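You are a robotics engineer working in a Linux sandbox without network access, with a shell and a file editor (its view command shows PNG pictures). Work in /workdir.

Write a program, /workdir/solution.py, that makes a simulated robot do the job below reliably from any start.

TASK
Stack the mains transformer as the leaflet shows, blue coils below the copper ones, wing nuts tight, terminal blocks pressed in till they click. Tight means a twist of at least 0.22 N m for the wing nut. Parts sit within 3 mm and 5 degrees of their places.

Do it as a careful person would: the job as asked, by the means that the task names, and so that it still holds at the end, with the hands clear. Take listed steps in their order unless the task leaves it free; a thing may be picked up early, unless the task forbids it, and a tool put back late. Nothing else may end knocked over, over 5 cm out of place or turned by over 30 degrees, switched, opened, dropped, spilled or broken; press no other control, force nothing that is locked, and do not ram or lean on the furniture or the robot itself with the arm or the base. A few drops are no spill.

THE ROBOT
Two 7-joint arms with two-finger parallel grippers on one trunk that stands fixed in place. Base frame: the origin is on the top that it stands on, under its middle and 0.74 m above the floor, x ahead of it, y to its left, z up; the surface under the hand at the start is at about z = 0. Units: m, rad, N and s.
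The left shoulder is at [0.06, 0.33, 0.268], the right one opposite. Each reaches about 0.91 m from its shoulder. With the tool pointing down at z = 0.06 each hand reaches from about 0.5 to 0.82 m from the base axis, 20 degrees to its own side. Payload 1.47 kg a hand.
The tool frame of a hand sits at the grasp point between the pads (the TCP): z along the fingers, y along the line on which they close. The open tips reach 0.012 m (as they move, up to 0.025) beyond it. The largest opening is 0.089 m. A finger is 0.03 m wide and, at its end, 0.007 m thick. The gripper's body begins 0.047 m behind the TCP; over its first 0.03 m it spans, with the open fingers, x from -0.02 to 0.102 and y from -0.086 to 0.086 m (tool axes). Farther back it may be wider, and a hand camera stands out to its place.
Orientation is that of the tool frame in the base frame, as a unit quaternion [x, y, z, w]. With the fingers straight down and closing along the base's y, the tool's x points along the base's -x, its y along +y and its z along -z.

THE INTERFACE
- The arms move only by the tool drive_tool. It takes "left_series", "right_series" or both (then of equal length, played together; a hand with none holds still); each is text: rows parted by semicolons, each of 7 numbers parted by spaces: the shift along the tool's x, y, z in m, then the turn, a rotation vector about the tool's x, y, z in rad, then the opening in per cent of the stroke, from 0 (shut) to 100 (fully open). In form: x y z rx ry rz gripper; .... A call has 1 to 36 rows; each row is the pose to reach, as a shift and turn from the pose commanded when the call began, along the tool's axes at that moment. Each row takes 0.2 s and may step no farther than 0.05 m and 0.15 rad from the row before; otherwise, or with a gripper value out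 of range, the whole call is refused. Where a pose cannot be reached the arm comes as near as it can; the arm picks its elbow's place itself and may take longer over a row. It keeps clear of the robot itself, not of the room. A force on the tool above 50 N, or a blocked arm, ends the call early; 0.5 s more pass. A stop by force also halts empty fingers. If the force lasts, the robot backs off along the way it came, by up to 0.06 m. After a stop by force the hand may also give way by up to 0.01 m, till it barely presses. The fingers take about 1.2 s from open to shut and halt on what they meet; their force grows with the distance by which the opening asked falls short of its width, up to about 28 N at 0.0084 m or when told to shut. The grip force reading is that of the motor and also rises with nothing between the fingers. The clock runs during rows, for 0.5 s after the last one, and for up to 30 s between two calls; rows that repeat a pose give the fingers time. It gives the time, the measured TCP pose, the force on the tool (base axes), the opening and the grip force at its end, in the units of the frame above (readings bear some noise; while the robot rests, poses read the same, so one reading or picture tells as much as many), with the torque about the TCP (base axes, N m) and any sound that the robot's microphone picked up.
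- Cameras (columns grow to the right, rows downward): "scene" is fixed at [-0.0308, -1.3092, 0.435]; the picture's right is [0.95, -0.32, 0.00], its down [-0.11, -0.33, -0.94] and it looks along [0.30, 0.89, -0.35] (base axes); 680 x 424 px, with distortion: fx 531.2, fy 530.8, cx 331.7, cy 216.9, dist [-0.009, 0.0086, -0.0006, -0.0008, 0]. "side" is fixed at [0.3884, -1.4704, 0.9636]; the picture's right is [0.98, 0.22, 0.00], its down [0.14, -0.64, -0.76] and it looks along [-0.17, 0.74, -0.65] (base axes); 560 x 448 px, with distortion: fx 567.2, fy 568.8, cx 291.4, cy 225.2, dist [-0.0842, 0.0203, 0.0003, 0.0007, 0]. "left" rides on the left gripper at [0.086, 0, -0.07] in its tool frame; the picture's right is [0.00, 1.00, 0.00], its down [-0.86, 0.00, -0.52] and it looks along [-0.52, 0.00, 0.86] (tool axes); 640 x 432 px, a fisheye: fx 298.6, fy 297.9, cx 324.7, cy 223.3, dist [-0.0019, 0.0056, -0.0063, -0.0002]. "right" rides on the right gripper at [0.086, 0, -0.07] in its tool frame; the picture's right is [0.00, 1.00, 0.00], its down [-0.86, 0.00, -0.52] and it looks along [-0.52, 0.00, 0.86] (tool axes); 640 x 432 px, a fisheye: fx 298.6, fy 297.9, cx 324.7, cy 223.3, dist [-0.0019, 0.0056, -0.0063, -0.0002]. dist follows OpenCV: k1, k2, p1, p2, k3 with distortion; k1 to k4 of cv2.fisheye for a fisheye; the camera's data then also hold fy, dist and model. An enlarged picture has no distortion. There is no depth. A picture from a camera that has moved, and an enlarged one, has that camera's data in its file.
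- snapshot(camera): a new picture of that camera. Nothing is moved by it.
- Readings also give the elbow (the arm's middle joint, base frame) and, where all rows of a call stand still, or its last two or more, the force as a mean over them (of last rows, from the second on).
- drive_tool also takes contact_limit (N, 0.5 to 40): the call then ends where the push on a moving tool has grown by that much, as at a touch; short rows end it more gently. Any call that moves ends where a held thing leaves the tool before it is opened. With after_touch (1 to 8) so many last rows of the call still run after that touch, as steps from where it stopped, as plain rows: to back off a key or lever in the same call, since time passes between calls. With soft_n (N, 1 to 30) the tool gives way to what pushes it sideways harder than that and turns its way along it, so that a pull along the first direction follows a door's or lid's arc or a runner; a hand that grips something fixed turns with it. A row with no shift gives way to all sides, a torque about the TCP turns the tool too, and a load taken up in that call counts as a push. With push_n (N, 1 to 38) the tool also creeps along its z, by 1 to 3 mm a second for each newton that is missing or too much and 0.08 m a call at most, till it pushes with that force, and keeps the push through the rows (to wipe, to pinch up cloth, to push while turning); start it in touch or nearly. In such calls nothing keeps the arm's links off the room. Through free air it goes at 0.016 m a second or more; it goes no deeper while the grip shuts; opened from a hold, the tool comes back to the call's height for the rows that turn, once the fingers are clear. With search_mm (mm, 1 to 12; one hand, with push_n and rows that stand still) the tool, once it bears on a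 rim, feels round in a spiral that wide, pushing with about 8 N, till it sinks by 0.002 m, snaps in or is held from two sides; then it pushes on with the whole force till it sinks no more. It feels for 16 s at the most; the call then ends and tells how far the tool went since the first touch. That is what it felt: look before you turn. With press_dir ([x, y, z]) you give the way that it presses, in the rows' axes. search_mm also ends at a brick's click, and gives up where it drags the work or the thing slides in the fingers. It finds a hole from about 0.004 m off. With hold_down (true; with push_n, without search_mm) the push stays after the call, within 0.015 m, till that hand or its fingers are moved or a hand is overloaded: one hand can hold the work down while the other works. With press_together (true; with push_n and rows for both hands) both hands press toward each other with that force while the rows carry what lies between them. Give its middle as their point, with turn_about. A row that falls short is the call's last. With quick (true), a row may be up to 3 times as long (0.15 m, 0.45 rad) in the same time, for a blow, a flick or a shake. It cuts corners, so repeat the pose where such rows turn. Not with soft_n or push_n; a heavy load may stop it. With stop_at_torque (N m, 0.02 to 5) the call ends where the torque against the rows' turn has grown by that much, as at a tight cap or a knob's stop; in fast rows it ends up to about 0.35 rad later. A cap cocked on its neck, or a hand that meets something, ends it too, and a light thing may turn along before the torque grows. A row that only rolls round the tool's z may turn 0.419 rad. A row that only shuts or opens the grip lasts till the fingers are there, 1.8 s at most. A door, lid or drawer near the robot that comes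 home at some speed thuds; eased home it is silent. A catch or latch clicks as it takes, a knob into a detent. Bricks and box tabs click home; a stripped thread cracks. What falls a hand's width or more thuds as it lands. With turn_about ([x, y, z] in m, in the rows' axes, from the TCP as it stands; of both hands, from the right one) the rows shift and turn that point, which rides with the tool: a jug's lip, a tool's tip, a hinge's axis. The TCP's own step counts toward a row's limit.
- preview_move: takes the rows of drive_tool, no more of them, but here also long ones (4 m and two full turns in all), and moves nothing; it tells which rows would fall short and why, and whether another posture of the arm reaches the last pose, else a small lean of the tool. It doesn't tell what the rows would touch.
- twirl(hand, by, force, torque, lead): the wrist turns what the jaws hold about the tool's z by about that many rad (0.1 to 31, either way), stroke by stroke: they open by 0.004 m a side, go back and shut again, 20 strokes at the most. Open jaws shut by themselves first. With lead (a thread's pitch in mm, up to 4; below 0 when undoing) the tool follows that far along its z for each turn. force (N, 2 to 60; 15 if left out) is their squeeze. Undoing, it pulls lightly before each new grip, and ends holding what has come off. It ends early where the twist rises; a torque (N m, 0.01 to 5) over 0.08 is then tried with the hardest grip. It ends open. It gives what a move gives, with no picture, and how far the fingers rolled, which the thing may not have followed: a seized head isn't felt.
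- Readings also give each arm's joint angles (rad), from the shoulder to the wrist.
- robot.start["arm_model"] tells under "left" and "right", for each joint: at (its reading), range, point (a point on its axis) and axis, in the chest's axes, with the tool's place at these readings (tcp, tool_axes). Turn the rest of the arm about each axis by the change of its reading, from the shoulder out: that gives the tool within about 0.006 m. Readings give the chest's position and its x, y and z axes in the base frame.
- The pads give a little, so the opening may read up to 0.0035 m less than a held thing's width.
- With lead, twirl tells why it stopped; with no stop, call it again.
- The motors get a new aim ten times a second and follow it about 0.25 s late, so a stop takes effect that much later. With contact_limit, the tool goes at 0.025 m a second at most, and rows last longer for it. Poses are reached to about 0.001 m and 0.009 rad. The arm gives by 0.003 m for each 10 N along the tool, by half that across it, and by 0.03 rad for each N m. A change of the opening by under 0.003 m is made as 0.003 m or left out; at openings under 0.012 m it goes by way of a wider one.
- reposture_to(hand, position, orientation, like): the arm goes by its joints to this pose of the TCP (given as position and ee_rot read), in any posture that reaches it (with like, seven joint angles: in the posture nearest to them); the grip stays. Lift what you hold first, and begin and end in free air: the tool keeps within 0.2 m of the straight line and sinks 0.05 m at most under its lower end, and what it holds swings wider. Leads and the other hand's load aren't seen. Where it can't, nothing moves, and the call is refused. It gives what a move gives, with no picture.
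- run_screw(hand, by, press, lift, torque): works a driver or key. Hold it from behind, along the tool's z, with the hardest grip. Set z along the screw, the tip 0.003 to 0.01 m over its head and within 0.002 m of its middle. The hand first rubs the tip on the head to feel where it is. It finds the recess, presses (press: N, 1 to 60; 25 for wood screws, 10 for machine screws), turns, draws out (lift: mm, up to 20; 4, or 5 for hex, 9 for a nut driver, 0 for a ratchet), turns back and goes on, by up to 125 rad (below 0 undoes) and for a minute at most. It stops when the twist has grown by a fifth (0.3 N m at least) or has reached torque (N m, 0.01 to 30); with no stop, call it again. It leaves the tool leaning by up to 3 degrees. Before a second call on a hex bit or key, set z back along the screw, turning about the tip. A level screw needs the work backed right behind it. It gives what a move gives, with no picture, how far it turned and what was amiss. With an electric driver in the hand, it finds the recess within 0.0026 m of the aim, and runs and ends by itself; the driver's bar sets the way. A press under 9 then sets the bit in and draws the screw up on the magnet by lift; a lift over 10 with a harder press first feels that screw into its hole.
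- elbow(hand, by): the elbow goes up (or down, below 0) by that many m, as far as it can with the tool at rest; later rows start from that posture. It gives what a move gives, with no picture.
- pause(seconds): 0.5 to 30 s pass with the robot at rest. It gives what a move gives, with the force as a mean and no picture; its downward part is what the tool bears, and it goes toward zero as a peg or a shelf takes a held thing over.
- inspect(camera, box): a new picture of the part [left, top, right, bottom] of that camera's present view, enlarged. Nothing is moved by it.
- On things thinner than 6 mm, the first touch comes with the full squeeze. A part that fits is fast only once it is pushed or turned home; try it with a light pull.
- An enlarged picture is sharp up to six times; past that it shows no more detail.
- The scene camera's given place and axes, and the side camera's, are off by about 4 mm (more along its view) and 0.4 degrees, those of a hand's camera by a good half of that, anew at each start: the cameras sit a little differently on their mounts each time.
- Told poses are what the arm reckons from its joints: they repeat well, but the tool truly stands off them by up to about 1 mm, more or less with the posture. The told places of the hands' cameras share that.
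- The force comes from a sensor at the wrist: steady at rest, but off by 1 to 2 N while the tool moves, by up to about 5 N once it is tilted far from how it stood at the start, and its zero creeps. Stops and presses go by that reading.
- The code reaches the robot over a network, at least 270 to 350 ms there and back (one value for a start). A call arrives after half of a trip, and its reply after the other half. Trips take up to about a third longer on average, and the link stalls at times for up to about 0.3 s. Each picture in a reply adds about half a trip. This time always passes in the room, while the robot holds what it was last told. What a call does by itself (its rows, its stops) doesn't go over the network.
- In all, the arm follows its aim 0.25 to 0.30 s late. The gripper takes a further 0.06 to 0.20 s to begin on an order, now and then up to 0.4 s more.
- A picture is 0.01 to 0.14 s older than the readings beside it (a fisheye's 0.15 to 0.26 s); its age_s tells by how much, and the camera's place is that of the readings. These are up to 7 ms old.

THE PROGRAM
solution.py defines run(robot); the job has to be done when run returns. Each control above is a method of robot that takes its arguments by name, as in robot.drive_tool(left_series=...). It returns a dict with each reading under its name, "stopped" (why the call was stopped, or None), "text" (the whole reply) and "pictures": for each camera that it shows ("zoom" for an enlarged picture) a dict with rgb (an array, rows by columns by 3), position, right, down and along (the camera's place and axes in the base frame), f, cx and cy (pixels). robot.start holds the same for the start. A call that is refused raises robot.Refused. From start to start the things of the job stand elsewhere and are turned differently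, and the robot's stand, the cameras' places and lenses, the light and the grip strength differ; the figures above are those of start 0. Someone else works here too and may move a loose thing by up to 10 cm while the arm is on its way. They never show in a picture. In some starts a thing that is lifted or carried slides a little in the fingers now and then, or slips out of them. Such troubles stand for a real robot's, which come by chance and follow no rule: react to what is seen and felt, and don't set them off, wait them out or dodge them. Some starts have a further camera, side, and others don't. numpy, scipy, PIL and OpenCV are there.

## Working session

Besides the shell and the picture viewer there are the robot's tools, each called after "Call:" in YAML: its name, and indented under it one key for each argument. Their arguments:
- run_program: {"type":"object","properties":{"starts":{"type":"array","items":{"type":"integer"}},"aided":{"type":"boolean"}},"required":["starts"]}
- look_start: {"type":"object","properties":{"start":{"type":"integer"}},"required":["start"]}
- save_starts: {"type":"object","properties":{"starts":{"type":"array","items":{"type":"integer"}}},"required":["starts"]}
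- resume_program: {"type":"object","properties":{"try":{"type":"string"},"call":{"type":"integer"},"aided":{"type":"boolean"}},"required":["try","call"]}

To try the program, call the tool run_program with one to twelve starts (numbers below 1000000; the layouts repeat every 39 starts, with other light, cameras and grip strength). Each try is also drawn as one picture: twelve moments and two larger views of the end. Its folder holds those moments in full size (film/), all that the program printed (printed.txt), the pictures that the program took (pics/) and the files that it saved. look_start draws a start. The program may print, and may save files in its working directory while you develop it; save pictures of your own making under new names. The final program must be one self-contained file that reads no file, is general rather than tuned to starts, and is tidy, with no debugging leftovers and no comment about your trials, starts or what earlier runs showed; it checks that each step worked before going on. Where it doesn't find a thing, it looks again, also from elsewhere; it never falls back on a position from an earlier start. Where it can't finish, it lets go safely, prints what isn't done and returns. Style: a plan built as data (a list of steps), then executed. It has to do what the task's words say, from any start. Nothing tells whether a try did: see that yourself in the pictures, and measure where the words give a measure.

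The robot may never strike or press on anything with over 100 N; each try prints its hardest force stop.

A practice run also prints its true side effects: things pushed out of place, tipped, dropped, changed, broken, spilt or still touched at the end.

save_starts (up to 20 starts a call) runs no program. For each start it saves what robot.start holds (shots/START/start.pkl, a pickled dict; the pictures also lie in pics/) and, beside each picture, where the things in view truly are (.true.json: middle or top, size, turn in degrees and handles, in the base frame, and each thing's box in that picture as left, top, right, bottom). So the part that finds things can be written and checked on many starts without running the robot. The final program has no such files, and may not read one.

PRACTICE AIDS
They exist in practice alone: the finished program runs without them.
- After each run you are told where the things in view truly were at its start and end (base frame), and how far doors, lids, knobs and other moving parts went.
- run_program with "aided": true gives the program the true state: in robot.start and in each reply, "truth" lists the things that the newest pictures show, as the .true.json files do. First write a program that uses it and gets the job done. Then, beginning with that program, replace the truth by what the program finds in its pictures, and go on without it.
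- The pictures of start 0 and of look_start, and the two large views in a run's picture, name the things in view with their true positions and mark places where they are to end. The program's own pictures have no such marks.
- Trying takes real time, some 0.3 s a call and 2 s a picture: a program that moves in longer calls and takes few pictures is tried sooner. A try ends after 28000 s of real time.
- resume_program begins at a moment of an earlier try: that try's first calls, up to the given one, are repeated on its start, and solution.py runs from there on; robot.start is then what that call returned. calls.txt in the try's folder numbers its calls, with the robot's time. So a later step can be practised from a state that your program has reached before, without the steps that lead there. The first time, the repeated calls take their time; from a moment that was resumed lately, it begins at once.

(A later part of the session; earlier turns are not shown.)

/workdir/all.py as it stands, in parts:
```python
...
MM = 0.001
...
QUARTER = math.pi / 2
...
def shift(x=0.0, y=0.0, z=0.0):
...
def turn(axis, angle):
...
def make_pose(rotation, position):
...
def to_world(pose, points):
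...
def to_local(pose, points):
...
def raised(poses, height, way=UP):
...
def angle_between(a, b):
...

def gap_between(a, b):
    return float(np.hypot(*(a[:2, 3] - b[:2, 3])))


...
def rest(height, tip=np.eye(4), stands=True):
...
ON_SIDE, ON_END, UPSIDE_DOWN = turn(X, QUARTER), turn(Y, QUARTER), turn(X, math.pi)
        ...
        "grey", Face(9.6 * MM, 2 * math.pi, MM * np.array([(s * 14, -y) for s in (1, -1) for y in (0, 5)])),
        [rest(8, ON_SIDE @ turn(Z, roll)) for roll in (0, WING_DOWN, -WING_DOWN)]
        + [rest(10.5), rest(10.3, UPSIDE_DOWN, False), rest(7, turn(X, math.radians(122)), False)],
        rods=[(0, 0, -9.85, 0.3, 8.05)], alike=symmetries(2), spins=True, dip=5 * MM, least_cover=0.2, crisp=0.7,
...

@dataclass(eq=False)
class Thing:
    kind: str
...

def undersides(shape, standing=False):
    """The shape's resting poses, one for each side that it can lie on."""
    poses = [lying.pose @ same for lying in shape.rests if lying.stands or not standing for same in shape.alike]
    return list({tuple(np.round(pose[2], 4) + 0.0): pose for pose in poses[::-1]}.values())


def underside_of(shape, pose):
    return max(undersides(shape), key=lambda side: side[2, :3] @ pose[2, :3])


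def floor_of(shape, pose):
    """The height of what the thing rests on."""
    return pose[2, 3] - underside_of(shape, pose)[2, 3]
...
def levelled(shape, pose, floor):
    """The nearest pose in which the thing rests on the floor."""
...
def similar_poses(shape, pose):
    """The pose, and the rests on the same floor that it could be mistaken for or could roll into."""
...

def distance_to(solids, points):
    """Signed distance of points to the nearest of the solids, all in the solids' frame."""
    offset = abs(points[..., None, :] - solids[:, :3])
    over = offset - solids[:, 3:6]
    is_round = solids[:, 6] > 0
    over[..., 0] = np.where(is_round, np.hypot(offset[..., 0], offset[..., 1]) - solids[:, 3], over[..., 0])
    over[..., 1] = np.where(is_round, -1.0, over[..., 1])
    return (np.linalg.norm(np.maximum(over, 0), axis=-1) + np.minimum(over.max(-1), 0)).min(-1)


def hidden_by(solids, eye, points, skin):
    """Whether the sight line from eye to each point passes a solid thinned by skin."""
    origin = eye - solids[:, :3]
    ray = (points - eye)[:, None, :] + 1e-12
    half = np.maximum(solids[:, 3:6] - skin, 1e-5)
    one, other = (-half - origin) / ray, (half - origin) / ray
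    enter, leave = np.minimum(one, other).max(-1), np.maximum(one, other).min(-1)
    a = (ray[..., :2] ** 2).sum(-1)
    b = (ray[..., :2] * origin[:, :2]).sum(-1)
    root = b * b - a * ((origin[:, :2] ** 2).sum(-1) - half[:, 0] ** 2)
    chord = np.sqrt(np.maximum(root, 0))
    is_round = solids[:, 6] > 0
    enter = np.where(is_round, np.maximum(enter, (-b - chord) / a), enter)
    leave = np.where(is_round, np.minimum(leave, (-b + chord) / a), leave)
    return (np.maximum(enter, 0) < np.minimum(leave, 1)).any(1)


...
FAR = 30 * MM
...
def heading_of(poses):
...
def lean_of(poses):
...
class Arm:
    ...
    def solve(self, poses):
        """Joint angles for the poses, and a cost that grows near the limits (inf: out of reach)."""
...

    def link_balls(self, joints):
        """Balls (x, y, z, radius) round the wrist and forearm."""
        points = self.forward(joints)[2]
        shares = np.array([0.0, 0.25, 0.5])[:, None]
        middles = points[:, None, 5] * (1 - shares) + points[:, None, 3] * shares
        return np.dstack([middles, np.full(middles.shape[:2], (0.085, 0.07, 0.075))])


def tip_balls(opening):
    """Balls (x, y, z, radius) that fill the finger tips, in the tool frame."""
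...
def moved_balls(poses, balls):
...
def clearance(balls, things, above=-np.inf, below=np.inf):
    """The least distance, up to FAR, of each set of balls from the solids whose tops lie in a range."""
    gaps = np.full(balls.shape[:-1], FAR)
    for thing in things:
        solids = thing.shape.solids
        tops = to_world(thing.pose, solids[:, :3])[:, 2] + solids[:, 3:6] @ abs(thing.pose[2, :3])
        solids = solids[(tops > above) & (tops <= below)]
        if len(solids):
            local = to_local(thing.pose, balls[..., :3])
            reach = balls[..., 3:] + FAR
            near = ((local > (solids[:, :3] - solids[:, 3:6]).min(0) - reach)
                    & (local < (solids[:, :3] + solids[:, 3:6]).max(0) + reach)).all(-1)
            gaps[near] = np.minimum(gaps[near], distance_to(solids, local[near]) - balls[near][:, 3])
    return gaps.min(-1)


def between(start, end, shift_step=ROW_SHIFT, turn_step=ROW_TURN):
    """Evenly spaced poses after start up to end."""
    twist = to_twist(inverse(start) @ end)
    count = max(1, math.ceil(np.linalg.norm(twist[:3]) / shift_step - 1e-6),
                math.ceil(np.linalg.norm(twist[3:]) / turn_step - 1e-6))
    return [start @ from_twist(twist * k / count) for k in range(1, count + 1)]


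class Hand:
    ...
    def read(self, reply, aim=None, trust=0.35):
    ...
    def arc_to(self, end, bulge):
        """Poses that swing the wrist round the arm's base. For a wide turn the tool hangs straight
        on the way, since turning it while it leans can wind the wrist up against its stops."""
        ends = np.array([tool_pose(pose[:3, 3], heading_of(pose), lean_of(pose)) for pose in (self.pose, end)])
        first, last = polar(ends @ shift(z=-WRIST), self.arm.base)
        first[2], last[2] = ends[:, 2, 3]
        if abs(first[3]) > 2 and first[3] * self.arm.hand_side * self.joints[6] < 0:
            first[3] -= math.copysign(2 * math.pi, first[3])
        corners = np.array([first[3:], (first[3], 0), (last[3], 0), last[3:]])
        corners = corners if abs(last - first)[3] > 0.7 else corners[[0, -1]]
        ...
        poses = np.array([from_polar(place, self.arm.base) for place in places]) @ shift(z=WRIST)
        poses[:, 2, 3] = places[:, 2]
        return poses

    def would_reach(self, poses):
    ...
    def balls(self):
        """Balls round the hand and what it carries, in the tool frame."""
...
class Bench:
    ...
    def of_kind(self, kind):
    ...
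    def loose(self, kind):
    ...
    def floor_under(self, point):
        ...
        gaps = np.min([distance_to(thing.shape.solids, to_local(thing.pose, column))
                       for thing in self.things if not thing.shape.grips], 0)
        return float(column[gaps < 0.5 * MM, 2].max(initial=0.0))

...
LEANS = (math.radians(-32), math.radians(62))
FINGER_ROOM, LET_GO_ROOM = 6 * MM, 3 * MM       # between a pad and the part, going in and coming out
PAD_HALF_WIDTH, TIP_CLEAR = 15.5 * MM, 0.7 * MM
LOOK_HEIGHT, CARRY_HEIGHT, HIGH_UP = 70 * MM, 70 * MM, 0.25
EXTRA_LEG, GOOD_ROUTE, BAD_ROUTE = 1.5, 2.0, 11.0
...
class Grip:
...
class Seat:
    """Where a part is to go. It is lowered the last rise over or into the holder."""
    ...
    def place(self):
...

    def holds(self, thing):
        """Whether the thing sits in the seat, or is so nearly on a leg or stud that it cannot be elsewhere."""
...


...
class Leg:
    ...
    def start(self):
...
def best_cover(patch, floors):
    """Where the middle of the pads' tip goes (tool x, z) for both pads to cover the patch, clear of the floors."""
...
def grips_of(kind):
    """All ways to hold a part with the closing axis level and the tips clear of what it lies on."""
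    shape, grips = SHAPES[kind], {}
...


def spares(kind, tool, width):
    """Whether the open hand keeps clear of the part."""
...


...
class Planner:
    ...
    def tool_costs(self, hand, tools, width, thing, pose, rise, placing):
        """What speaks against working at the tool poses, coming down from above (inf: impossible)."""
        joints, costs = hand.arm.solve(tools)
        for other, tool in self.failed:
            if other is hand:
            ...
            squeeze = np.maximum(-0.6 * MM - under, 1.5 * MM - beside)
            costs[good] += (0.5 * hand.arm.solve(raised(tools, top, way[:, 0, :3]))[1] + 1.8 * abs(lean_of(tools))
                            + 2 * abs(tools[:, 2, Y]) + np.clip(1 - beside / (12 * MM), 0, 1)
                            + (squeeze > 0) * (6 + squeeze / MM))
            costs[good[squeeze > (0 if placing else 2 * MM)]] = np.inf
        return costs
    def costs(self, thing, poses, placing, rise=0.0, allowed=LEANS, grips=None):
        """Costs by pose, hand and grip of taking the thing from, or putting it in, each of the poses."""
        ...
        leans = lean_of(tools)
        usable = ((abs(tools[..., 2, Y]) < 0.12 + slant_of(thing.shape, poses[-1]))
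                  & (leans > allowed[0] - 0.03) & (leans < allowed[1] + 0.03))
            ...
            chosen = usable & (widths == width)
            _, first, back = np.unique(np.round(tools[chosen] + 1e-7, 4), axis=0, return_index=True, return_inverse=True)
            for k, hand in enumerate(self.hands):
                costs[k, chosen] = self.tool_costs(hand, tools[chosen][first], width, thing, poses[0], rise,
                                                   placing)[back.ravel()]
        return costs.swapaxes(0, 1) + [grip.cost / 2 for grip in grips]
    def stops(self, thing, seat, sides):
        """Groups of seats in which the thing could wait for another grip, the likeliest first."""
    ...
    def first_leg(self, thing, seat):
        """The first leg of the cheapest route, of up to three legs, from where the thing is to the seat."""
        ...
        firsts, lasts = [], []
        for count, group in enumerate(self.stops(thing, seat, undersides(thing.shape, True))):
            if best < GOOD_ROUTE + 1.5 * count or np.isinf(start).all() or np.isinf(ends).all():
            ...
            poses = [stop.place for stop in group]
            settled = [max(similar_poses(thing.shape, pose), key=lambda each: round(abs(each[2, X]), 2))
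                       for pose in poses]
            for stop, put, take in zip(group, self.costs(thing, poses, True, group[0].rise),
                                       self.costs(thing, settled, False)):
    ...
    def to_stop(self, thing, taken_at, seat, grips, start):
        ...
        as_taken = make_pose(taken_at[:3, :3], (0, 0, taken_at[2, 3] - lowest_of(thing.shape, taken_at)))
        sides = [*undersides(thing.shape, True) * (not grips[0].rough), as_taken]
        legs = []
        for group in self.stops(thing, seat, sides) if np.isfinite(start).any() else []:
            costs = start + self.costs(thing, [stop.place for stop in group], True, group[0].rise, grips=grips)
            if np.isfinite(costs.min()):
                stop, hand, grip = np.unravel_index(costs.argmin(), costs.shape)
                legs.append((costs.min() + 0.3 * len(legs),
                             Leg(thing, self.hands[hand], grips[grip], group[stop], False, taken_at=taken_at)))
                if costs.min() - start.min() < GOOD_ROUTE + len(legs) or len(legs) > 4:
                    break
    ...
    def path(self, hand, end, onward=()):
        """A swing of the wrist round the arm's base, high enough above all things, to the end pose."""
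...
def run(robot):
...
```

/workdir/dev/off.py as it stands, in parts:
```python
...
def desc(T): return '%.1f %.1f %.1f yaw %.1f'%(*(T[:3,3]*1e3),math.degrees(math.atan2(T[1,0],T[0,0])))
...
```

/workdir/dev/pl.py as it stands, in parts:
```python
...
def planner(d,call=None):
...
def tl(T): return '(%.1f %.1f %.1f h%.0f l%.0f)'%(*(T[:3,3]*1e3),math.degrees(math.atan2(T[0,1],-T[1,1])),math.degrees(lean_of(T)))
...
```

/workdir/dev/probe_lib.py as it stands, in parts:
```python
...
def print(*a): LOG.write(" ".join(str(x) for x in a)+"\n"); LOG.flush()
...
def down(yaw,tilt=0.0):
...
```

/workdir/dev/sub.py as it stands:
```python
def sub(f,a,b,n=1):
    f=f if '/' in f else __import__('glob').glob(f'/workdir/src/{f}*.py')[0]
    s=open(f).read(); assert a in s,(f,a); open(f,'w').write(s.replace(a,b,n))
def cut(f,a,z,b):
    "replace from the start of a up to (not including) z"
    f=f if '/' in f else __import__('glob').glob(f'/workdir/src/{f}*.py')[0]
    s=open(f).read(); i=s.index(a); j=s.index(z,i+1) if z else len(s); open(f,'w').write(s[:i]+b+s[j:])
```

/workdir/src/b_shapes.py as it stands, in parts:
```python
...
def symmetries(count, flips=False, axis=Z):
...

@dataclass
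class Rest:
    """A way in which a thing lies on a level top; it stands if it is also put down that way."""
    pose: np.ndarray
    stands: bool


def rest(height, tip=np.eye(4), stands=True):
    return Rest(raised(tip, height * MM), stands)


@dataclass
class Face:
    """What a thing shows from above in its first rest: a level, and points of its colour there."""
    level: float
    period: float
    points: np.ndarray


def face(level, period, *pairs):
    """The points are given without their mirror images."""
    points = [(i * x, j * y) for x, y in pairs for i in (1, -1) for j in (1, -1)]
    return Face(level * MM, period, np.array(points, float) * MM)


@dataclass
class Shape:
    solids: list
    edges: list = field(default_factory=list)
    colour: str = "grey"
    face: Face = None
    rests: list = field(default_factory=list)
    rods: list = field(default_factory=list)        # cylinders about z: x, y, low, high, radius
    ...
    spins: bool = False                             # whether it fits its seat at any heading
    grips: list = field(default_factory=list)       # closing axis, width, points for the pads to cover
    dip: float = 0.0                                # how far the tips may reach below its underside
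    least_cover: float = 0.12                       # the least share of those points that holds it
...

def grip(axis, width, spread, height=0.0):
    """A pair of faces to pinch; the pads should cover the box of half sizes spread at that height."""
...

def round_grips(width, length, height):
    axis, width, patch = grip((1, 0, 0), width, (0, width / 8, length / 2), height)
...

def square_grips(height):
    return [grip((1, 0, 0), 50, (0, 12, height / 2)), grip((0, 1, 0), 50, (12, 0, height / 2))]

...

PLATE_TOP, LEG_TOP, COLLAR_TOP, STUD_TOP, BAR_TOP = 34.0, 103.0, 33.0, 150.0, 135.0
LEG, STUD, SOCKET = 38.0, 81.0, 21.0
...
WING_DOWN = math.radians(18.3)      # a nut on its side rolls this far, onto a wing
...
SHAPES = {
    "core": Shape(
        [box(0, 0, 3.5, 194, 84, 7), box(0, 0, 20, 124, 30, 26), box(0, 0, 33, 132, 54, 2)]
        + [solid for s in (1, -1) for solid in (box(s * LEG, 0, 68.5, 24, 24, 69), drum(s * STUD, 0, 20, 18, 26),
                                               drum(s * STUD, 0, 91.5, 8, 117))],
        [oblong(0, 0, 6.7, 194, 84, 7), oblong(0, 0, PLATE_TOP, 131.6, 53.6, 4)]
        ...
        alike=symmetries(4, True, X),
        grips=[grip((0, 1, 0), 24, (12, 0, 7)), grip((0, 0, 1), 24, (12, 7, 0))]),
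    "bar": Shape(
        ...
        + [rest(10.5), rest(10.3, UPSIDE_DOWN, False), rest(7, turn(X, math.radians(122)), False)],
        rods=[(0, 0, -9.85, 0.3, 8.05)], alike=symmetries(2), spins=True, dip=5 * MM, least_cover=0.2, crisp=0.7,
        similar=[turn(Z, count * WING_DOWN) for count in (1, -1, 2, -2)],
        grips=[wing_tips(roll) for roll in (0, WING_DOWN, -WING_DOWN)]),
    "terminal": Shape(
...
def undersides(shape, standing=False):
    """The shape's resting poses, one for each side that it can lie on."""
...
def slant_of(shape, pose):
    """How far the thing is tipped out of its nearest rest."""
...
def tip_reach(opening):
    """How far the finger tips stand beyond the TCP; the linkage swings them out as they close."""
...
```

View /workdir/pics/m1.png

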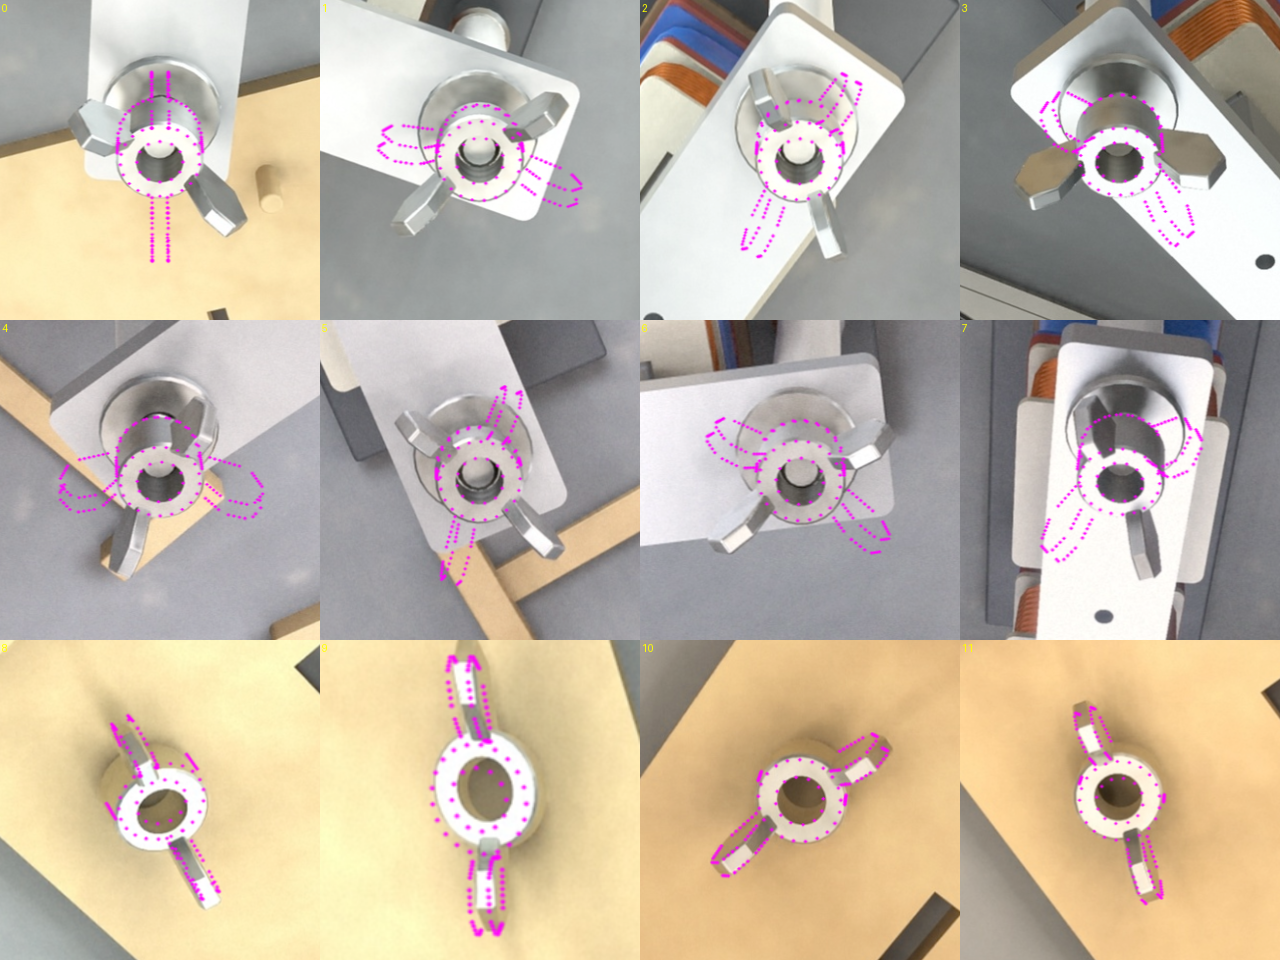

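```bash
cd /workdir && python3 - <<'E'
import sys;sys.path.append('dev')
from sub import *
# ---- paths are checked at close steps
sub('d','''        poses[:, 2, 3] = places[:, 2]
        return poses
''','''        poses[:, 2, 3] = places[:, 2]
        return np.array([poses[0], *(pose for pair in zip(poses, poses[1:]) for pose in between(*pair, 0.032))])
''')
# ---- pinches
cut('b','def grip(axis','PLATE_TOP, LEG_TOP','''@dataclass
class Pinch:
    """A pair of faces to hold a part by, and the points on them that the pads should cover."""
    axis: np.ndarray
    width: float
    patch: np.ndarray
    cost: float = 0.0


def pinch(axis, width, spread, height=0.0):
    """The pads should cover the box of half sizes spread at that height."""
    patch = np.array(list(itertools.product(np.linspace(-1, 1, 5), repeat=3))) * spread + (0, 0, height)
    return Pinch(np.array(axis, float), width * MM, np.unique(patch, axis=0) * MM)


def round_pinches(width, length, height):
    one = pinch((1, 0, 0), width, (0, width / 8, length / 2), height)
    return [Pinch(to_world(same, one.axis), one.width, to_world(same, one.patch)) for same in symmetries(24)[:12]]


def square_pinches(height):
    return [pinch((1, 0, 0), 50, (0, 12, height / 2)), pinch((0, 1, 0), 50, (12, 0, height / 2))]


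def wing_tips(angle):
    """A pinch on a nut's wing tips. At an angle to the wings it holds less well, but it gets at a rolled nut."""
    tips = np.array([(s * 19.4, s * 1.3 * np.sign(angle), z) for s in (1, -1) for z in (4, 5, 6)]) * MM
    axis = turn(Z, angle)[:3, X]
    return Pinch(axis, 2 * tips[0] @ axis, tips, 9 * abs(angle))


''')
import re
s=open('src/b_shapes.py').read()
s=s.replace('square_grips','square_pinches').replace('round_grips','round_pinches').replace('grips=[grip(','grips=[pinch(').replace(', grip((',', pinch((').replace('grips=','pinches=')
s=s.replace("    grips: list = field(default_factory=list)       # closing axis, width, points for the pads to cover\n","    pinches: list = field(default_factory=list)\n    tilts: list = field(default_factory=list)       # poses in which it can be let go, to settle into a rest\n")
open('src/b_shapes.py','w').write(s)
sub('b','''        rods=[(0, 0, -9.85, 0.3, 8.05)], alike=symmetries(2), spins=True, dip=5 * MM, least_cover=0.2, crisp=0.7,
        similar=[turn(Z, count * WING_DOWN) for count in (1, -1, 2, -2)],
        pinches=[wing_tips(roll) for roll in (0, WING_DOWN, -WING_DOWN)]),''','''        rods=[(0, 0, -9.85, 0.3, 8.05)], alike=symmetries(2), spins=True, dip=1.5 * MM, least_cover=0.2, crisp=0.7,
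        similar=[turn(Z, count * WING_DOWN) for count in (1, -1, 2, -2)],
        tilts=[raised(turn(X, s * angle), (10.5 * math.cos(angle) + 7.7 * math.sin(angle)) * MM)
               for s in (1, -1) for angle in np.radians([14, 29])],
        pinches=[wing_tips(share * WING_DOWN) for share in (0, 0.5, -0.5)]),''')
sub('e','not thing.shape.grips','not thing.shape.pinches')
sub('f','PAD_HALF_WIDTH, TIP_CLEAR = 15.5 * MM, 0.7 * MM','PAD_HALF_WIDTH, TIP_THICKNESS, TIP_CLEAR = 15.5 * MM, 7 * MM, 0.7 * MM\nASLANT = 0.17                                   # how far the closing axis may be off the level')
cut('f','    """All ways to hold a part with','def spares','''    """All ways to hold a part with the closing axis about level and the tips clear of what it lies on."""
    shape, grips = SHAPES[kind], {}
    for faces, sign, angle in itertools.product(shape.pinches, (1, -1), np.arange(24) * math.pi / 12):
        axis, ahead = sign * faces.axis, np.eye(3)[Z if abs(faces.axis[Z]) < 0.5 else Y]
        frame = make_pose(np.stack([np.cross(axis, ahead), axis, ahead], 1), (0, 0, 0)) @ turn(Y, angle)
        lying = [side @ frame for side in undersides(shape) + shape.tilts]
        floors = [(-pose[2, :3:2], pose[2, 3] - abs(pose[2, Y]) * (faces.width / 2 + TIP_THICKNESS))
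                  for pose in lying if abs(pose[2, Y]) < ASLANT and LEANS[0] < lean_of(pose) < LEANS[1]]
        for dips in itertools.product({-TIP_CLEAR, shape.dip or -TIP_CLEAR}, repeat=len(floors)) if floors else []:
            tip, cover = best_cover(to_local(frame, faces.patch),
                                    [(down, depth + dip) for (down, depth), dip in zip(floors, dips)])
            if cover > shape.least_cover:
                tool = frame @ shift(tip[0], 0, tip[1] - tip_reach(faces.width))
                if spares(kind, tool, faces.width):
                    grips[np.round(tool, 5).tobytes()] = Grip(tool, faces.width, 2.5 * (1 - cover) + faces.cost)
    return list(grips.values())


''')
sub('f','< 0.12 + slant_of(thing.shape, poses[-1]))','< ASLANT + slant_of(thing.shape, poses[-1]))')
E
grep -n "\.grips\b" src/*.py; python3 - <<'E'
exec(open('/workdir/dev/pl.py').read())
import time
for k in ('nut','spacer','sleeve','terminal','washer','bar','yoke','blue coil'):
    t=time.time();g=grips_of(k);print(k,len(g),'%.1fs'%(time.time()-t))
S=SHAPES['nut']
for nm,side in [('side',S.rests[0].pose),('rolled',S.rests[1].pose),('upright',S.rests[3].pose),('tip',S.rests[5].pose),('t14',S.tilts[0]),('t29',S.tilts[1])]:
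    print(nm)
    for g in grips_of('nut'):
        T=side@g.tool
        if abs(T[2,1])<ASLANT and LEANS[0]<lean_of(T)<LEANS[1]:
            b=moved_balls(T,tip_balls(g.width));low=(b[:,2]-b[:,3]).min()
            if low>-.0005*(1 if nm in('side','rolled','tip') else 4) and abs(heading_of(T))<4 and (nm=='rolled' or g.cost<1.4): print('  h%.0f l%.0f tilt%.0f c%.2f z%.1f low%.1f'%(np.degrees(heading_of(T)),np.degrees(lean_of(T)),np.degrees(T[2,1]),g.cost,T[2,3]*1e3,low*1e3),end=';')
    print()
E
```

```text
nut 170 1.0s
spacer 80 0.1s
sleeve 864 2.9s
terminal 218 0.3s
washer 384 0.7s
bar 56 0.1s
yoke 96 0.3s
blue coil 96 0.3s
side
  h90 l-15 tilt0 c0.89 z28.5 low1.3;  h90 l-0 tilt0 c0.00 z28.8 low4.5;  h90 l-0 tilt0 c0.95 z29.8 low5.5;  h90 l15 tilt0 c0.00 z30.7 low3.5;  h90 l15 tilt0 c1.01 z32.4 low5.2;  h90 l30 tilt0 c0.00 z31.1 low2.7;  h90 l30 tilt0 c0.24 z31.7 low3.4;  h90 l30 tilt0 c0.92 z32.9 low4.6;  h90 l30 tilt0 c1.28 z33.8 low5.5;  h90 l45 tilt0 c0.00 z29.2 low1.6;  h90 l45 tilt0 c0.11 z28.9 low1.2;  h90 l60 tilt0 c0.00 z24.8 low-0.3;  h90 l60 tilt0 c0.00 z26.6 low1.4;  h90 l60 tilt0 c0.56 z26.6 low1.4;  h-90 l-15 tilt0 c0.00 z27.6 low0.4;  h-90 l-15 tilt0 c0.00 z28.4 low1.2;  h-90 l-15 tilt0 c0.06 z28.3 low1.1;  h-90 l-0 tilt0 c0.00 z28.8 low4.5;  h-90 l15 tilt0 c0.89 z28.5 low1.3;  h-90 l30 tilt0 c0.00 z29.6 low1.2;  h-90 l30 tilt0 c0.54 z29.7 low1.3;  h-90 l45 tilt0 c0.00 z27.8 low0.2;  h-90 l45 tilt0 c0.00 z29.2 low1.6;  h-90 l45 tilt0 c0.69 z31.7 low4.1;
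rolled
  h90 l45 tilt9 c2.68 z30.9 low-0.4;  h90 l60 tilt9 c2.66 z28.4 low-0.4;  h90 l60 tilt9 c3.33 z28.5 low-0.3;  h-90 l-0 tilt-9 c3.08 z29.0 low1.0;  h-90 l-0 tilt-9 c3.08 z29.0 low1.0;
upright
  h90 l-30 tilt0 c0.00 z28.6 low0.3;  h90 l-30 tilt0 c0.00 z27.6 low-0.7;  h90 l-30 tilt0 c0.09 z29.6 low1.2;  h90 l-30 tilt0 c0.56 z29.7 low1.3;  h90 l-15 tilt0 c0.00 z34.6 low7.4;  h90 l-0 tilt0 c0.00 z35.3 low11.0;  h90 l15 tilt0 c0.00 z34.6 low7.4;  h90 l30 tilt0 c0.00 z32.6 low4.3;  h90 l45 tilt0 c0.00 z29.7 low2.0;  h90 l60 tilt0 c0.36 z24.4 low-0.7;  h90 l60 tilt0 c1.07 z26.6 low1.5;  h-90 l-30 tilt0 c0.00 z28.6 low0.3;  h-90 l-30 tilt0 c0.00 z27.6 low-0.7;  h-90 l-30 tilt0 c0.09 z29.6 low1.2;  h-90 l-30 tilt0 c0.56 z29.7 low1.3;  h-90 l-15 tilt0 c0.00 z34.6 low7.4;  h-90 l-0 tilt0 c0.00 z35.3 low11.0;  h-90 l15 tilt0 c0.00 z34.6 low7.4;  h-90 l30 tilt0 c0.00 z32.6 low4.3;  h-90 l45 tilt0 c0.00 z29.7 low2.0;  h-90 l60 tilt0 c0.36 z24.4 low-0.7;  h-90 l60 tilt0 c1.07 z26.6 low1.5;
tip
  h90 l17 tilt0 c0.89 z28.6 low1.2;  h90 l32 tilt0 c0.95 z29.7 low1.4;  h90 l47 tilt0 c1.01 z28.7 low1.3;  h90 l62 tilt0 c0.92 z25.8 low1.2;  h90 l62 tilt0 c1.28 z26.3 low1.6;  h-90 l58 tilt0 c0.89 z26.8 low1.2;  h-90 l-17 tilt0 c0.89 z28.6 low1.2;  h-90 l-2 tilt0 c0.00 z24.5 low-0.3;  h-90 l-2 tilt0 c0.00 z24.3 low-0.4;  h-90 l-2 tilt0 c0.36 z25.6 low0.8;  h-90 l-2 tilt0 c0.54 z25.7 low0.9;  h-90 l13 tilt0 c0.69 z28.0 low1.1;
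t14
  h90 l-31 tilt0 c0.00 z30.5 low2.1;  h90 l-31 tilt0 c0.00 z28.9 low0.6;  h90 l-31 tilt0 c0.11 z29.9 low1.5;  h90 l-16 tilt0 c0.00 z33.7 low6.4;  h90 l-16 tilt0 c0.00 z33.2 low5.8;  h90 l-16 tilt0 c0.09 z34.5 low7.1;  h90 l-16 tilt0 c0.56 z35.1 low7.8;  h90 l-1 tilt0 c0.00 z36.7 low12.2;  h90 l14 tilt0 c0.00 z36.1 low9.0;  h90 l29 tilt0 c0.00 z34.2 low5.9;  h90 l44 tilt0 c0.00 z31.1 low3.4;  h90 l59 tilt0 c0.00 z27.2 low1.9;  h-90 l-29 tilt0 c0.00 z34.2 low5.9;  h-90 l-14 tilt0 c0.00 z36.1 low9.0;  h-90 l1 tilt0 c0.00 z36.7 low12.2;  h-90 l16 tilt0 c0.00 z35.9 low8.6;  h-90 l31 tilt0 c0.00 z34.1 low5.7;  h-90 l46 tilt0 c0.36 z30.3 low2.7;  h-90 l46 tilt0 c1.07 z32.4 low4.9;  h-90 l61 tilt0 c0.00 z26.7 low1.8;  h-90 l61 tilt0 c0.00 z25.1 low0.2;  h-90 l61 tilt0 c0.06 z26.1 low1.2;
t29
  h90 l-31 tilt0 c0.00 z29.0 low0.7;  h90 l-31 tilt0 c0.24 z29.7 low1.3;  h90 l-31 tilt0 c0.92 z28.8 low0.5;  h90 l-31 tilt0 c1.28 z29.7 low1.3;  h90 l-16 tilt0 c0.00 z34.6 low7.3;  h90 l-16 tilt0 c0.00 z33.8 low6.5;  h90 l-16 tilt0 c0.11 z34.6 low7.2;  h90 l-1 tilt0 c0.00 z36.9 low12.4;  h90 l-1 tilt0 c0.00 z36.9 low12.4;  h90 l-1 tilt0 c0.09 z37.5 low12.9;  h90 l-1 tilt0 c0.56 z38.7 low14.1;  h90 l14 tilt0 c0.00 z36.5 low9.4;  h90 l29 tilt0 c0.00 z34.6 low6.3;  h90 l44 tilt0 c0.00 z31.5 low3.8;  h90 l59 tilt0 c0.00 z27.5 low2.1;  h-90 l-29 tilt0 c0.00 z34.6 low6.3;  h-90 l-14 tilt0 c0.00 z36.5 low9.4;  h-90 l1 tilt0 c0.00 z37.1 low12.5;  h-90 l16 tilt0 c0.00 z36.6 low9.2;  h-90 l31 tilt0 c0.36 z34.5 low6.2;  h-90 l31 tilt0 c1.07 z36.4 low8.0;  h-90 l46 tilt0 c0.00 z31.4 low3.9;  h-90 l46 tilt0 c0.00 z30.1 low2.6;  h-90 l46 tilt0 c0.06 z31.0 low3.5;  h-90 l61 tilt0 c0.00 z27.4 low2.5;
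```

```bash
cd /workdir && python3 - <<'E'
import sys;sys.path.append('dev')
from sub import *
sub('b','''    tips = np.array([(s * 19.4, s * 1.3 * np.sign(angle), z) for s in (1, -1) for z in (4, 5, 6)]) * MM
    axis = turn(Z, angle)[:3, X]
    return Pinch(axis, 2 * tips[0] @ axis, tips, 9 * abs(angle))
''','''    across = [math.copysign(1.3, angle)] if angle else [-1.5, 0, 1.5]
    tips = np.array([(s * 19.4, s * y, z) for s in (1, -1) for y in across for z in (3.5, 5, 6.5)]) * MM
    return Pinch(turn(Z, angle)[:3, X], 38.8 * MM, tips, 9 * abs(angle))
''')
cut('f','''        lying = [side @ frame for side''','''            if cover > shape.least_cover''','''        lying = [side @ frame for side in undersides(shape)]
        floors = [(-pose[2, :3:2], pose[2, 3] - abs(pose[2, Y]) * (faces.width / 2 + TIP_THICKNESS) + dip)
                  for pose in lying if abs(pose[2, Y]) < ASLANT and LEANS[0] < lean_of(pose) < LEANS[1]
                  for dip in {-TIP_CLEAR, shape.dip or -TIP_CLEAR}]
        for from_and_to in itertools.combinations_with_replacement(floors, 2):
            tip, cover = best_cover(to_local(frame, faces.patch), from_and_to)
''')
E
cat > dev/t44.py <<'E'
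exec(open('/workdir/dev/pl.py').read())
import time
for k in ('nut','spacer','sleeve','terminal','washer','bar','yoke','blue coil'):
    t=time.time();g=grips_of(k);print(k,len(g),'%.1fs'%(time.time()-t),end='; ')
S=SHAPES['nut']
for nm,side in [('side',S.rests[0].pose),('rolled',S.rests[1].pose)]:
    print('\n',nm)
    for g in grips_of('nut'):
        T=side@g.tool
        if abs(T[2,1])<ASLANT and LEANS[0]<lean_of(T)<LEANS[1]:
            b=moved_balls(T,tip_balls(g.width));low=(b[:,2]-b[:,3]).min()
            if low>0 and (nm=='rolled' or g.cost<1.4): print('  h%.0f l%.0f tilt%.0f c%.2f z%.1f low%.1f'%(np.degrees(heading_of(T)),np.degrees(lean_of(T)),np.degrees(T[2,1]),g.cost,T[2,3]*1e3,low*1e3),end=';')
E
python3 dev/t44.py
```

```text
nut 374 0.8s; spacer 80 0.1s; sleeve 1104 3.8s; terminal 276 0.6s; washer 384 0.9s; bar 56 0.1s; yoke 112 0.4s; blue coil 112 0.4s; 
 side
  h90 l-30 tilt0 c0.07 z29.9 low1.6;  h90 l-30 tilt0 c0.68 z29.7 low1.3;  h90 l-30 tilt0 c0.03 z29.5 low1.1;  h90 l-15 tilt0 c0.96 z28.5 low1.3;  h90 l-15 tilt0 c0.00 z28.2 low1.0;  h90 l-0 tilt0 c0.32 z28.3 low4.0;  h90 l-0 tilt0 c1.19 z30.3 low6.0;  h90 l-0 tilt0 c0.00 z27.3 low3.0;  h90 l15 tilt0 c0.34 z30.7 low3.5;  h90 l15 tilt0 c1.24 z32.4 low5.2;  h90 l15 tilt0 c0.00 z28.2 low1.0;  h90 l30 tilt0 c0.31 z31.1 low2.7;  h90 l30 tilt0 c1.09 z32.9 low4.6;  h90 l30 tilt0 c0.03 z29.5 low1.1;  h90 l45 tilt0 c0.08 z28.9 low1.2;  h90 l60 tilt0 c0.07 z26.4 low1.3;  h90 l60 tilt0 c0.68 z26.6 low1.4;  h90 l60 tilt0 c0.05 z26.3 low1.2;  h-90 l-30 tilt0 c0.03 z29.5 low1.1;  h-90 l-15 tilt0 c0.00 z28.2 low1.0;  h-90 l-0 tilt0 c0.00 z27.3 low3.0;  h-90 l15 tilt0 c0.96 z28.5 low1.3;  h-90 l15 tilt0 c0.00 z28.2 low1.0;  h-90 l30 tilt0 c0.07 z29.9 low1.6;  h-90 l30 tilt0 c0.68 z29.7 low1.3;  h-90 l30 tilt0 c0.03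 z29.5 low1.1;  h-90 l45 tilt0 c0.10 z28.4 low0.7;  h-90 l45 tilt0 c0.83 z31.2 low3.5;  h-90 l45 tilt0 c0.11 z29.1 low1.4;  h-90 l45 tilt0 c0.08 z28.9 low1.2;  h-90 l60 tilt0 c0.30 z27.7 low2.5;  h-90 l60 tilt0 c1.13 z29.4 low4.3;  h-90 l60 tilt0 c0.05 z26.3 low1.2;
 rolled
  h90 l-0 tilt9 c3.08 z29.0 low1.0;  h-90 l-0 tilt-9 c3.08 z29.0 low1.0;
```

```bash
cd /workdir && python3 - <<'E'
import sys;sys.path.append('dev')
from sub import *
# ---- seats
cut('f','    def holds(self, thing):','@dataclass(eq=False)\nclass Leg','''    def settled(self, shape):
        """How a part lies once it is let go here; one that can roll will."""
        if self.holder:
            return self.place
        return max(similar_poses(shape, levelled(shape, self.place, 0)), key=lambda each: round(abs(each[2, X]), 2))

    def holds(self, thing):
        """Whether the thing sits in the seat, or is so nearly on a leg or stud that it cannot be elsewhere."""
        miss = (thing.pose - self.place)[:3, 3]
        if thing.shape.spins:
            return np.hypot(*miss[:2]) < 4 * MM and -11 * MM < miss[Z] < 3 * MM and thing.pose[2, Z] > 0.99
        askew = min(angle_between(thing.pose, self.place @ same) for same in thing.shape.alike)
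        sideways, turned = (4 * MM, 0.15) if self.rise else (2 * MM, 0.05)
        return np.linalg.norm(miss / (sideways, sideways, 3 * MM)) < 1 and askew < turned


''')
sub('f','self.stops(thing, seat, undersides(thing.shape, True))','self.stops(thing, seat, standing_poses(thing.shape))')
sub('f','''            settled = [max(similar_poses(thing.shape, pose), key=lambda each: round(abs(each[2, X]), 2))
                       for pose in poses]
''','''            settled = [stop.settled(thing.shape) for stop in group]
''')
sub('f','''[*undersides(thing.shape, True) * (not grips[0].rough), as_taken]''','''[*standing_poses(thing.shape) * (not grips[0].rough), as_taken]''')
sub('f','''            costs = start + self.costs(thing, [stop.place for stop in group], True, group[0].rise, grips=grips)
            if np.isfinite(costs.min()):
''','''            costs = start + self.costs(thing, [stop.place for stop in group], True, group[0].rise, grips=grips)
            if np.isfinite(costs.min()):
                again = self.costs(thing, [stop.settled(thing.shape) for stop in group], False).min((1, 2))
                costs += np.minimum(again, BAD_ROUTE)[:, None, None]
''')
sub('f','if costs.min() - start.min() < GOOD_ROUTE + len(legs) or len(legs) > 4:','if costs.min() - start.min() < GOOD_ROUTE + 1.5 * len(legs):')
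cut('b','def undersides(shape','def underside_of','''def undersides(shape, standing=False):
    """The shape's resting poses, one for each side that it can lie on."""
    poses = [lying.pose @ same for lying in shape.rests if lying.stands or not standing for same in shape.alike]
    return list({tuple(np.round(pose[2], 4) + 0.0): pose for pose in poses[::-1]}.values())


def standing_poses(shape):
    """The poses in which it may be put down."""
    return shape.tilts + undersides(shape, True)


''')
sub('b','''        [rest(8, ON_SIDE @ turn(Z, roll)) for roll in (0, WING_DOWN, -WING_DOWN)]
''','''        [rest(8, ON_SIDE @ turn(Z, roll), not roll) for roll in (0, WING_DOWN, -WING_DOWN)]
''')
E
cat > dev/t30.py <<'E'
exec(open('/workdir/dev/pl.py').read())
def go(d,call,kind,near,x,z,rise,leans=LEANS):
    p,st=planner(d,call);core=p.bench.of_kind('core')[0]
    t=min(p.bench.loose(kind),key=lambda t:np.hypot(*(t.pose[:2,3]-near)));t0=time.time()
    try:
        l=p.first_leg(t,Seat(shift(x*MM,0,z*MM),core,rise*MM,leans));print(d,kind,desc(t.pose),l.hand.name,tl(l.start),tl(l.end),'last' if l.last else 'stop up%.0f'%math.degrees(math.acos(l.seat.place[2,2])),'w%.0f'%(l.grip.width*1e3),'rough'*l.grip.rough,'%.1f'%l.grip.cost,'%.0fs'%(time.time()-t0),flush=True)
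    except Trouble as e: print(d,kind,e,'%.0fs'%(time.time()-t0))
def nut(d,call,near,side=-1): go(d,call,'nut',near,81*side,156.3,4.2,(LEANS[0],QUARTER))
if __name__=='__main__':
    import cProfile,pstats
    cProfile.run("nut('039_start1',587,(.163,-.48))",'/tmp/prof');pstats.Stats('/tmp/prof').sort_stats('cumtime').print_stats(14)
E
python3 dev/t30.py | cut -c1-150 | grep -v '^$'
```

```text
039_start1 nut 162.9 -480.4 8.0 yaw -95.1 right (143.7 -482.0 28.5 h-5 l60) (325.9 -197.9 175.5 h11 l-30) last w39  3.2 46s
Sun Dec 27 16:34:26 2026    /tmp/prof
         1306353 function calls in 45.691 seconds
   Ordered by: cumulative time
   List reduced from 265 to 14 due to restriction <14>
   ncalls  tottime  percall  cumtime  percall filename:lineno(function)
        1    0.000    0.000   45.692   45.692 {built-in method builtins.exec}
        1    0.000    0.000   45.692   45.692 <string>:1(<module>)
        1    0.000    0.000   45.692   45.692 /workdir/dev/t30.py:8(nut)
        1    0.000    0.000   45.692   45.692 /workdir/dev/t30.py:2(go)
        1    0.015    0.015   45.689   45.689 /workdir/all.py:1649(first_leg)
       10    0.052    0.005   44.917    4.492 /workdir/all.py:1615(costs)
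       20    0.161    0.008   43.743    2.187 /workdir/all.py:1592(tool_costs)
      861   10.075    0.012   32.706    0.038 /workdir/all.py:1089(clearance)
     2587    5.258    0.002   12.730    0.005 /workdir/all.py:447(distance_to)
    42039   11.823    0.000   11.823    0.000 {method 'reduce' of 'numpy.ufunc' objects}
       39    2.060    0.053   10.847    0.278 /workdir/all.py:1027(solve)
     2570    0.013    0.000    5.284    0.002 {method 'all' of 'numpy.ndarray' objects}
     4337    4.469    0.001    4.469    0.001 /workdir/all.py:85(to_local)
```

```bash
cd /workdir && python3 - <<'E'
import sys;sys.path.append('dev')
from sub import *
cut('b','def distance_to(','def hidden_by','''def distance_to(solids, points):
    """Signed distance of points to the nearest of the solids, all in the solids' frame."""
    nearest = np.full(points.shape[:-1], np.inf)
    for solid in solids:
        x, y, z = (abs(points[..., k] - solid[k]) for k in range(3))
        if solid[6]:
            x, y = np.sqrt(x * x + y * y), -1.0
        over = np.broadcast_arrays(x - solid[3], y - solid[4], z - solid[5])
        outside = np.sqrt(sum(np.maximum(each, 0) ** 2 for each in over))
        nearest = np.minimum(nearest, outside + np.minimum(functools.reduce(np.maximum, over), 0))
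    return nearest


''')
cut('d','    gaps = np.full(balls.shape[:-1], FAR)','def between','''    flat = np.ascontiguousarray(balls.reshape(-1, 4).T)
    gaps, lows, highs = np.full(flat.shape[1], FAR), flat[:3] - flat[3] - FAR, flat[:3] + flat[3] + FAR
    for thing in things:
        solids = thing.shape.solids
        middles, halves = to_world(thing.pose, solids[:, :3]), solids[:, 3:6] @ abs(thing.pose[:3, :3].T)
        chosen = (above < (middles + halves)[:, Z]) & ((middles + halves)[:, Z] <= below)
        if chosen.any():
            low, high = (middles - halves)[chosen].min(0)[:, None], (middles + halves)[chosen].max(0)[:, None]
            near = np.flatnonzero(((highs > low) & (lows < high)).all(0))
            if len(near):
                local = to_local(thing.pose, flat[:3, near].T)
                gaps[near] = np.minimum(gaps[near], distance_to(solids[chosen], local) - flat[3, near])
    return gaps.reshape(balls.shape[:-1]).min(-1)


''')
sub('f','''        joints, costs = hand.arm.solve(tools)
        for other''','''        joints, costs = hand.arm.solve_many(tools)
        for other''')
sub('f','''            costs[good] += (0.5 * hand.arm.solve(raised(tools, top, way[:, 0, :3]))[1] + 1.8 * abs(lean_of(tools))
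                            + 2 * abs(tools[:, 2, Y]) + np.clip(1 - beside / (12 * MM), 0, 1)
                            + (squeeze > 0) * (6 + squeeze / MM))
''','''            costs[good] += (0.5 * hand.arm.solve_many(raised(tools, top, way[:, 0, :3]))[1]
                            + 1.8 * abs(lean_of(tools)) + 2 * abs(tools[:, 2, Y])
                            + np.clip(1 - beside / (12 * MM), 0, 1) + (squeeze > 0) * (6 + squeeze / MM))
''')
sub('d','''    def link_balls(self''','''    def solve_many(self, poses):
        """The same, solving only one of the poses that lie close together."""
        first, back = alike_among(poses, (0.1, 0.1, 0.1, 0.012))
        return tuple(result[back] for result in self.solve(poses[first]))

    def link_balls(self''')
sub('a','''def gap_between(''','''def alike_among(poses, grain):
    """One index for each group of poses that round to the same, and each pose's group."""
    _, first, back = np.unique(np.round(poses[:, :3] / grain + 0.01), axis=0, return_index=True, return_inverse=True)
    return first, back.ravel()


def gap_between(''')
sub('f','''            _, first, back = np.unique(np.round(tools[chosen] + 1e-7, 4), axis=0, return_index=True, return_inverse=True)
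''','''            first, back = alike_among(tools[chosen], 0.2 * MM)
''')
sub('f','placing)[back.ravel()]','placing)[back]')
E
python3 dev/t30.py | cut -c1-150 | grep -v '^$'
```

```text
039_start1 nut 162.9 -480.4 8.0 yaw -95.1 right (143.7 -482.0 28.5 h-5 l60) (325.9 -197.9 175.5 h11 l-30) last w39  3.2 14s
Sun Dec 27 16:35:18 2026    /tmp/prof
         1507376 function calls in 14.045 seconds
   Ordered by: cumulative time
   List reduced from 271 to 14 due to restriction <14>
   ncalls  tottime  percall  cumtime  percall filename:lineno(function)
        1    0.000    0.000   14.045   14.045 {built-in method builtins.exec}
        1    0.000    0.000   14.045   14.045 <string>:1(<module>)
        1    0.000    0.000   14.045   14.045 /workdir/dev/t30.py:8(nut)
        1    0.000    0.000   14.045   14.045 /workdir/dev/t30.py:2(go)
        1    0.017    0.017   14.043   14.043 /workdir/all.py:1664(first_leg)
       10    0.052    0.005   13.151    1.315 /workdir/all.py:1630(costs)
       20    0.236    0.012   11.821    0.591 /workdir/all.py:1607(tool_costs)
       39    0.003    0.000    6.401    0.164 /workdir/all.py:1056(solve_many)
       39    1.212    0.031    6.312    0.162 /workdir/all.py:1036(solve)
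      861    1.869    0.002    5.209    0.006 /workdir/all.py:1103(clearance)
     2020    0.714    0.000    2.098    0.001 /workdir/all.py:453(distance_to)
      955    1.475    0.002    1.690    0.002 /workdir/all.py:1026(forward)
        1    0.026    0.026    1.167    1.167 /workdir/all.py:1554(grips_of)
```

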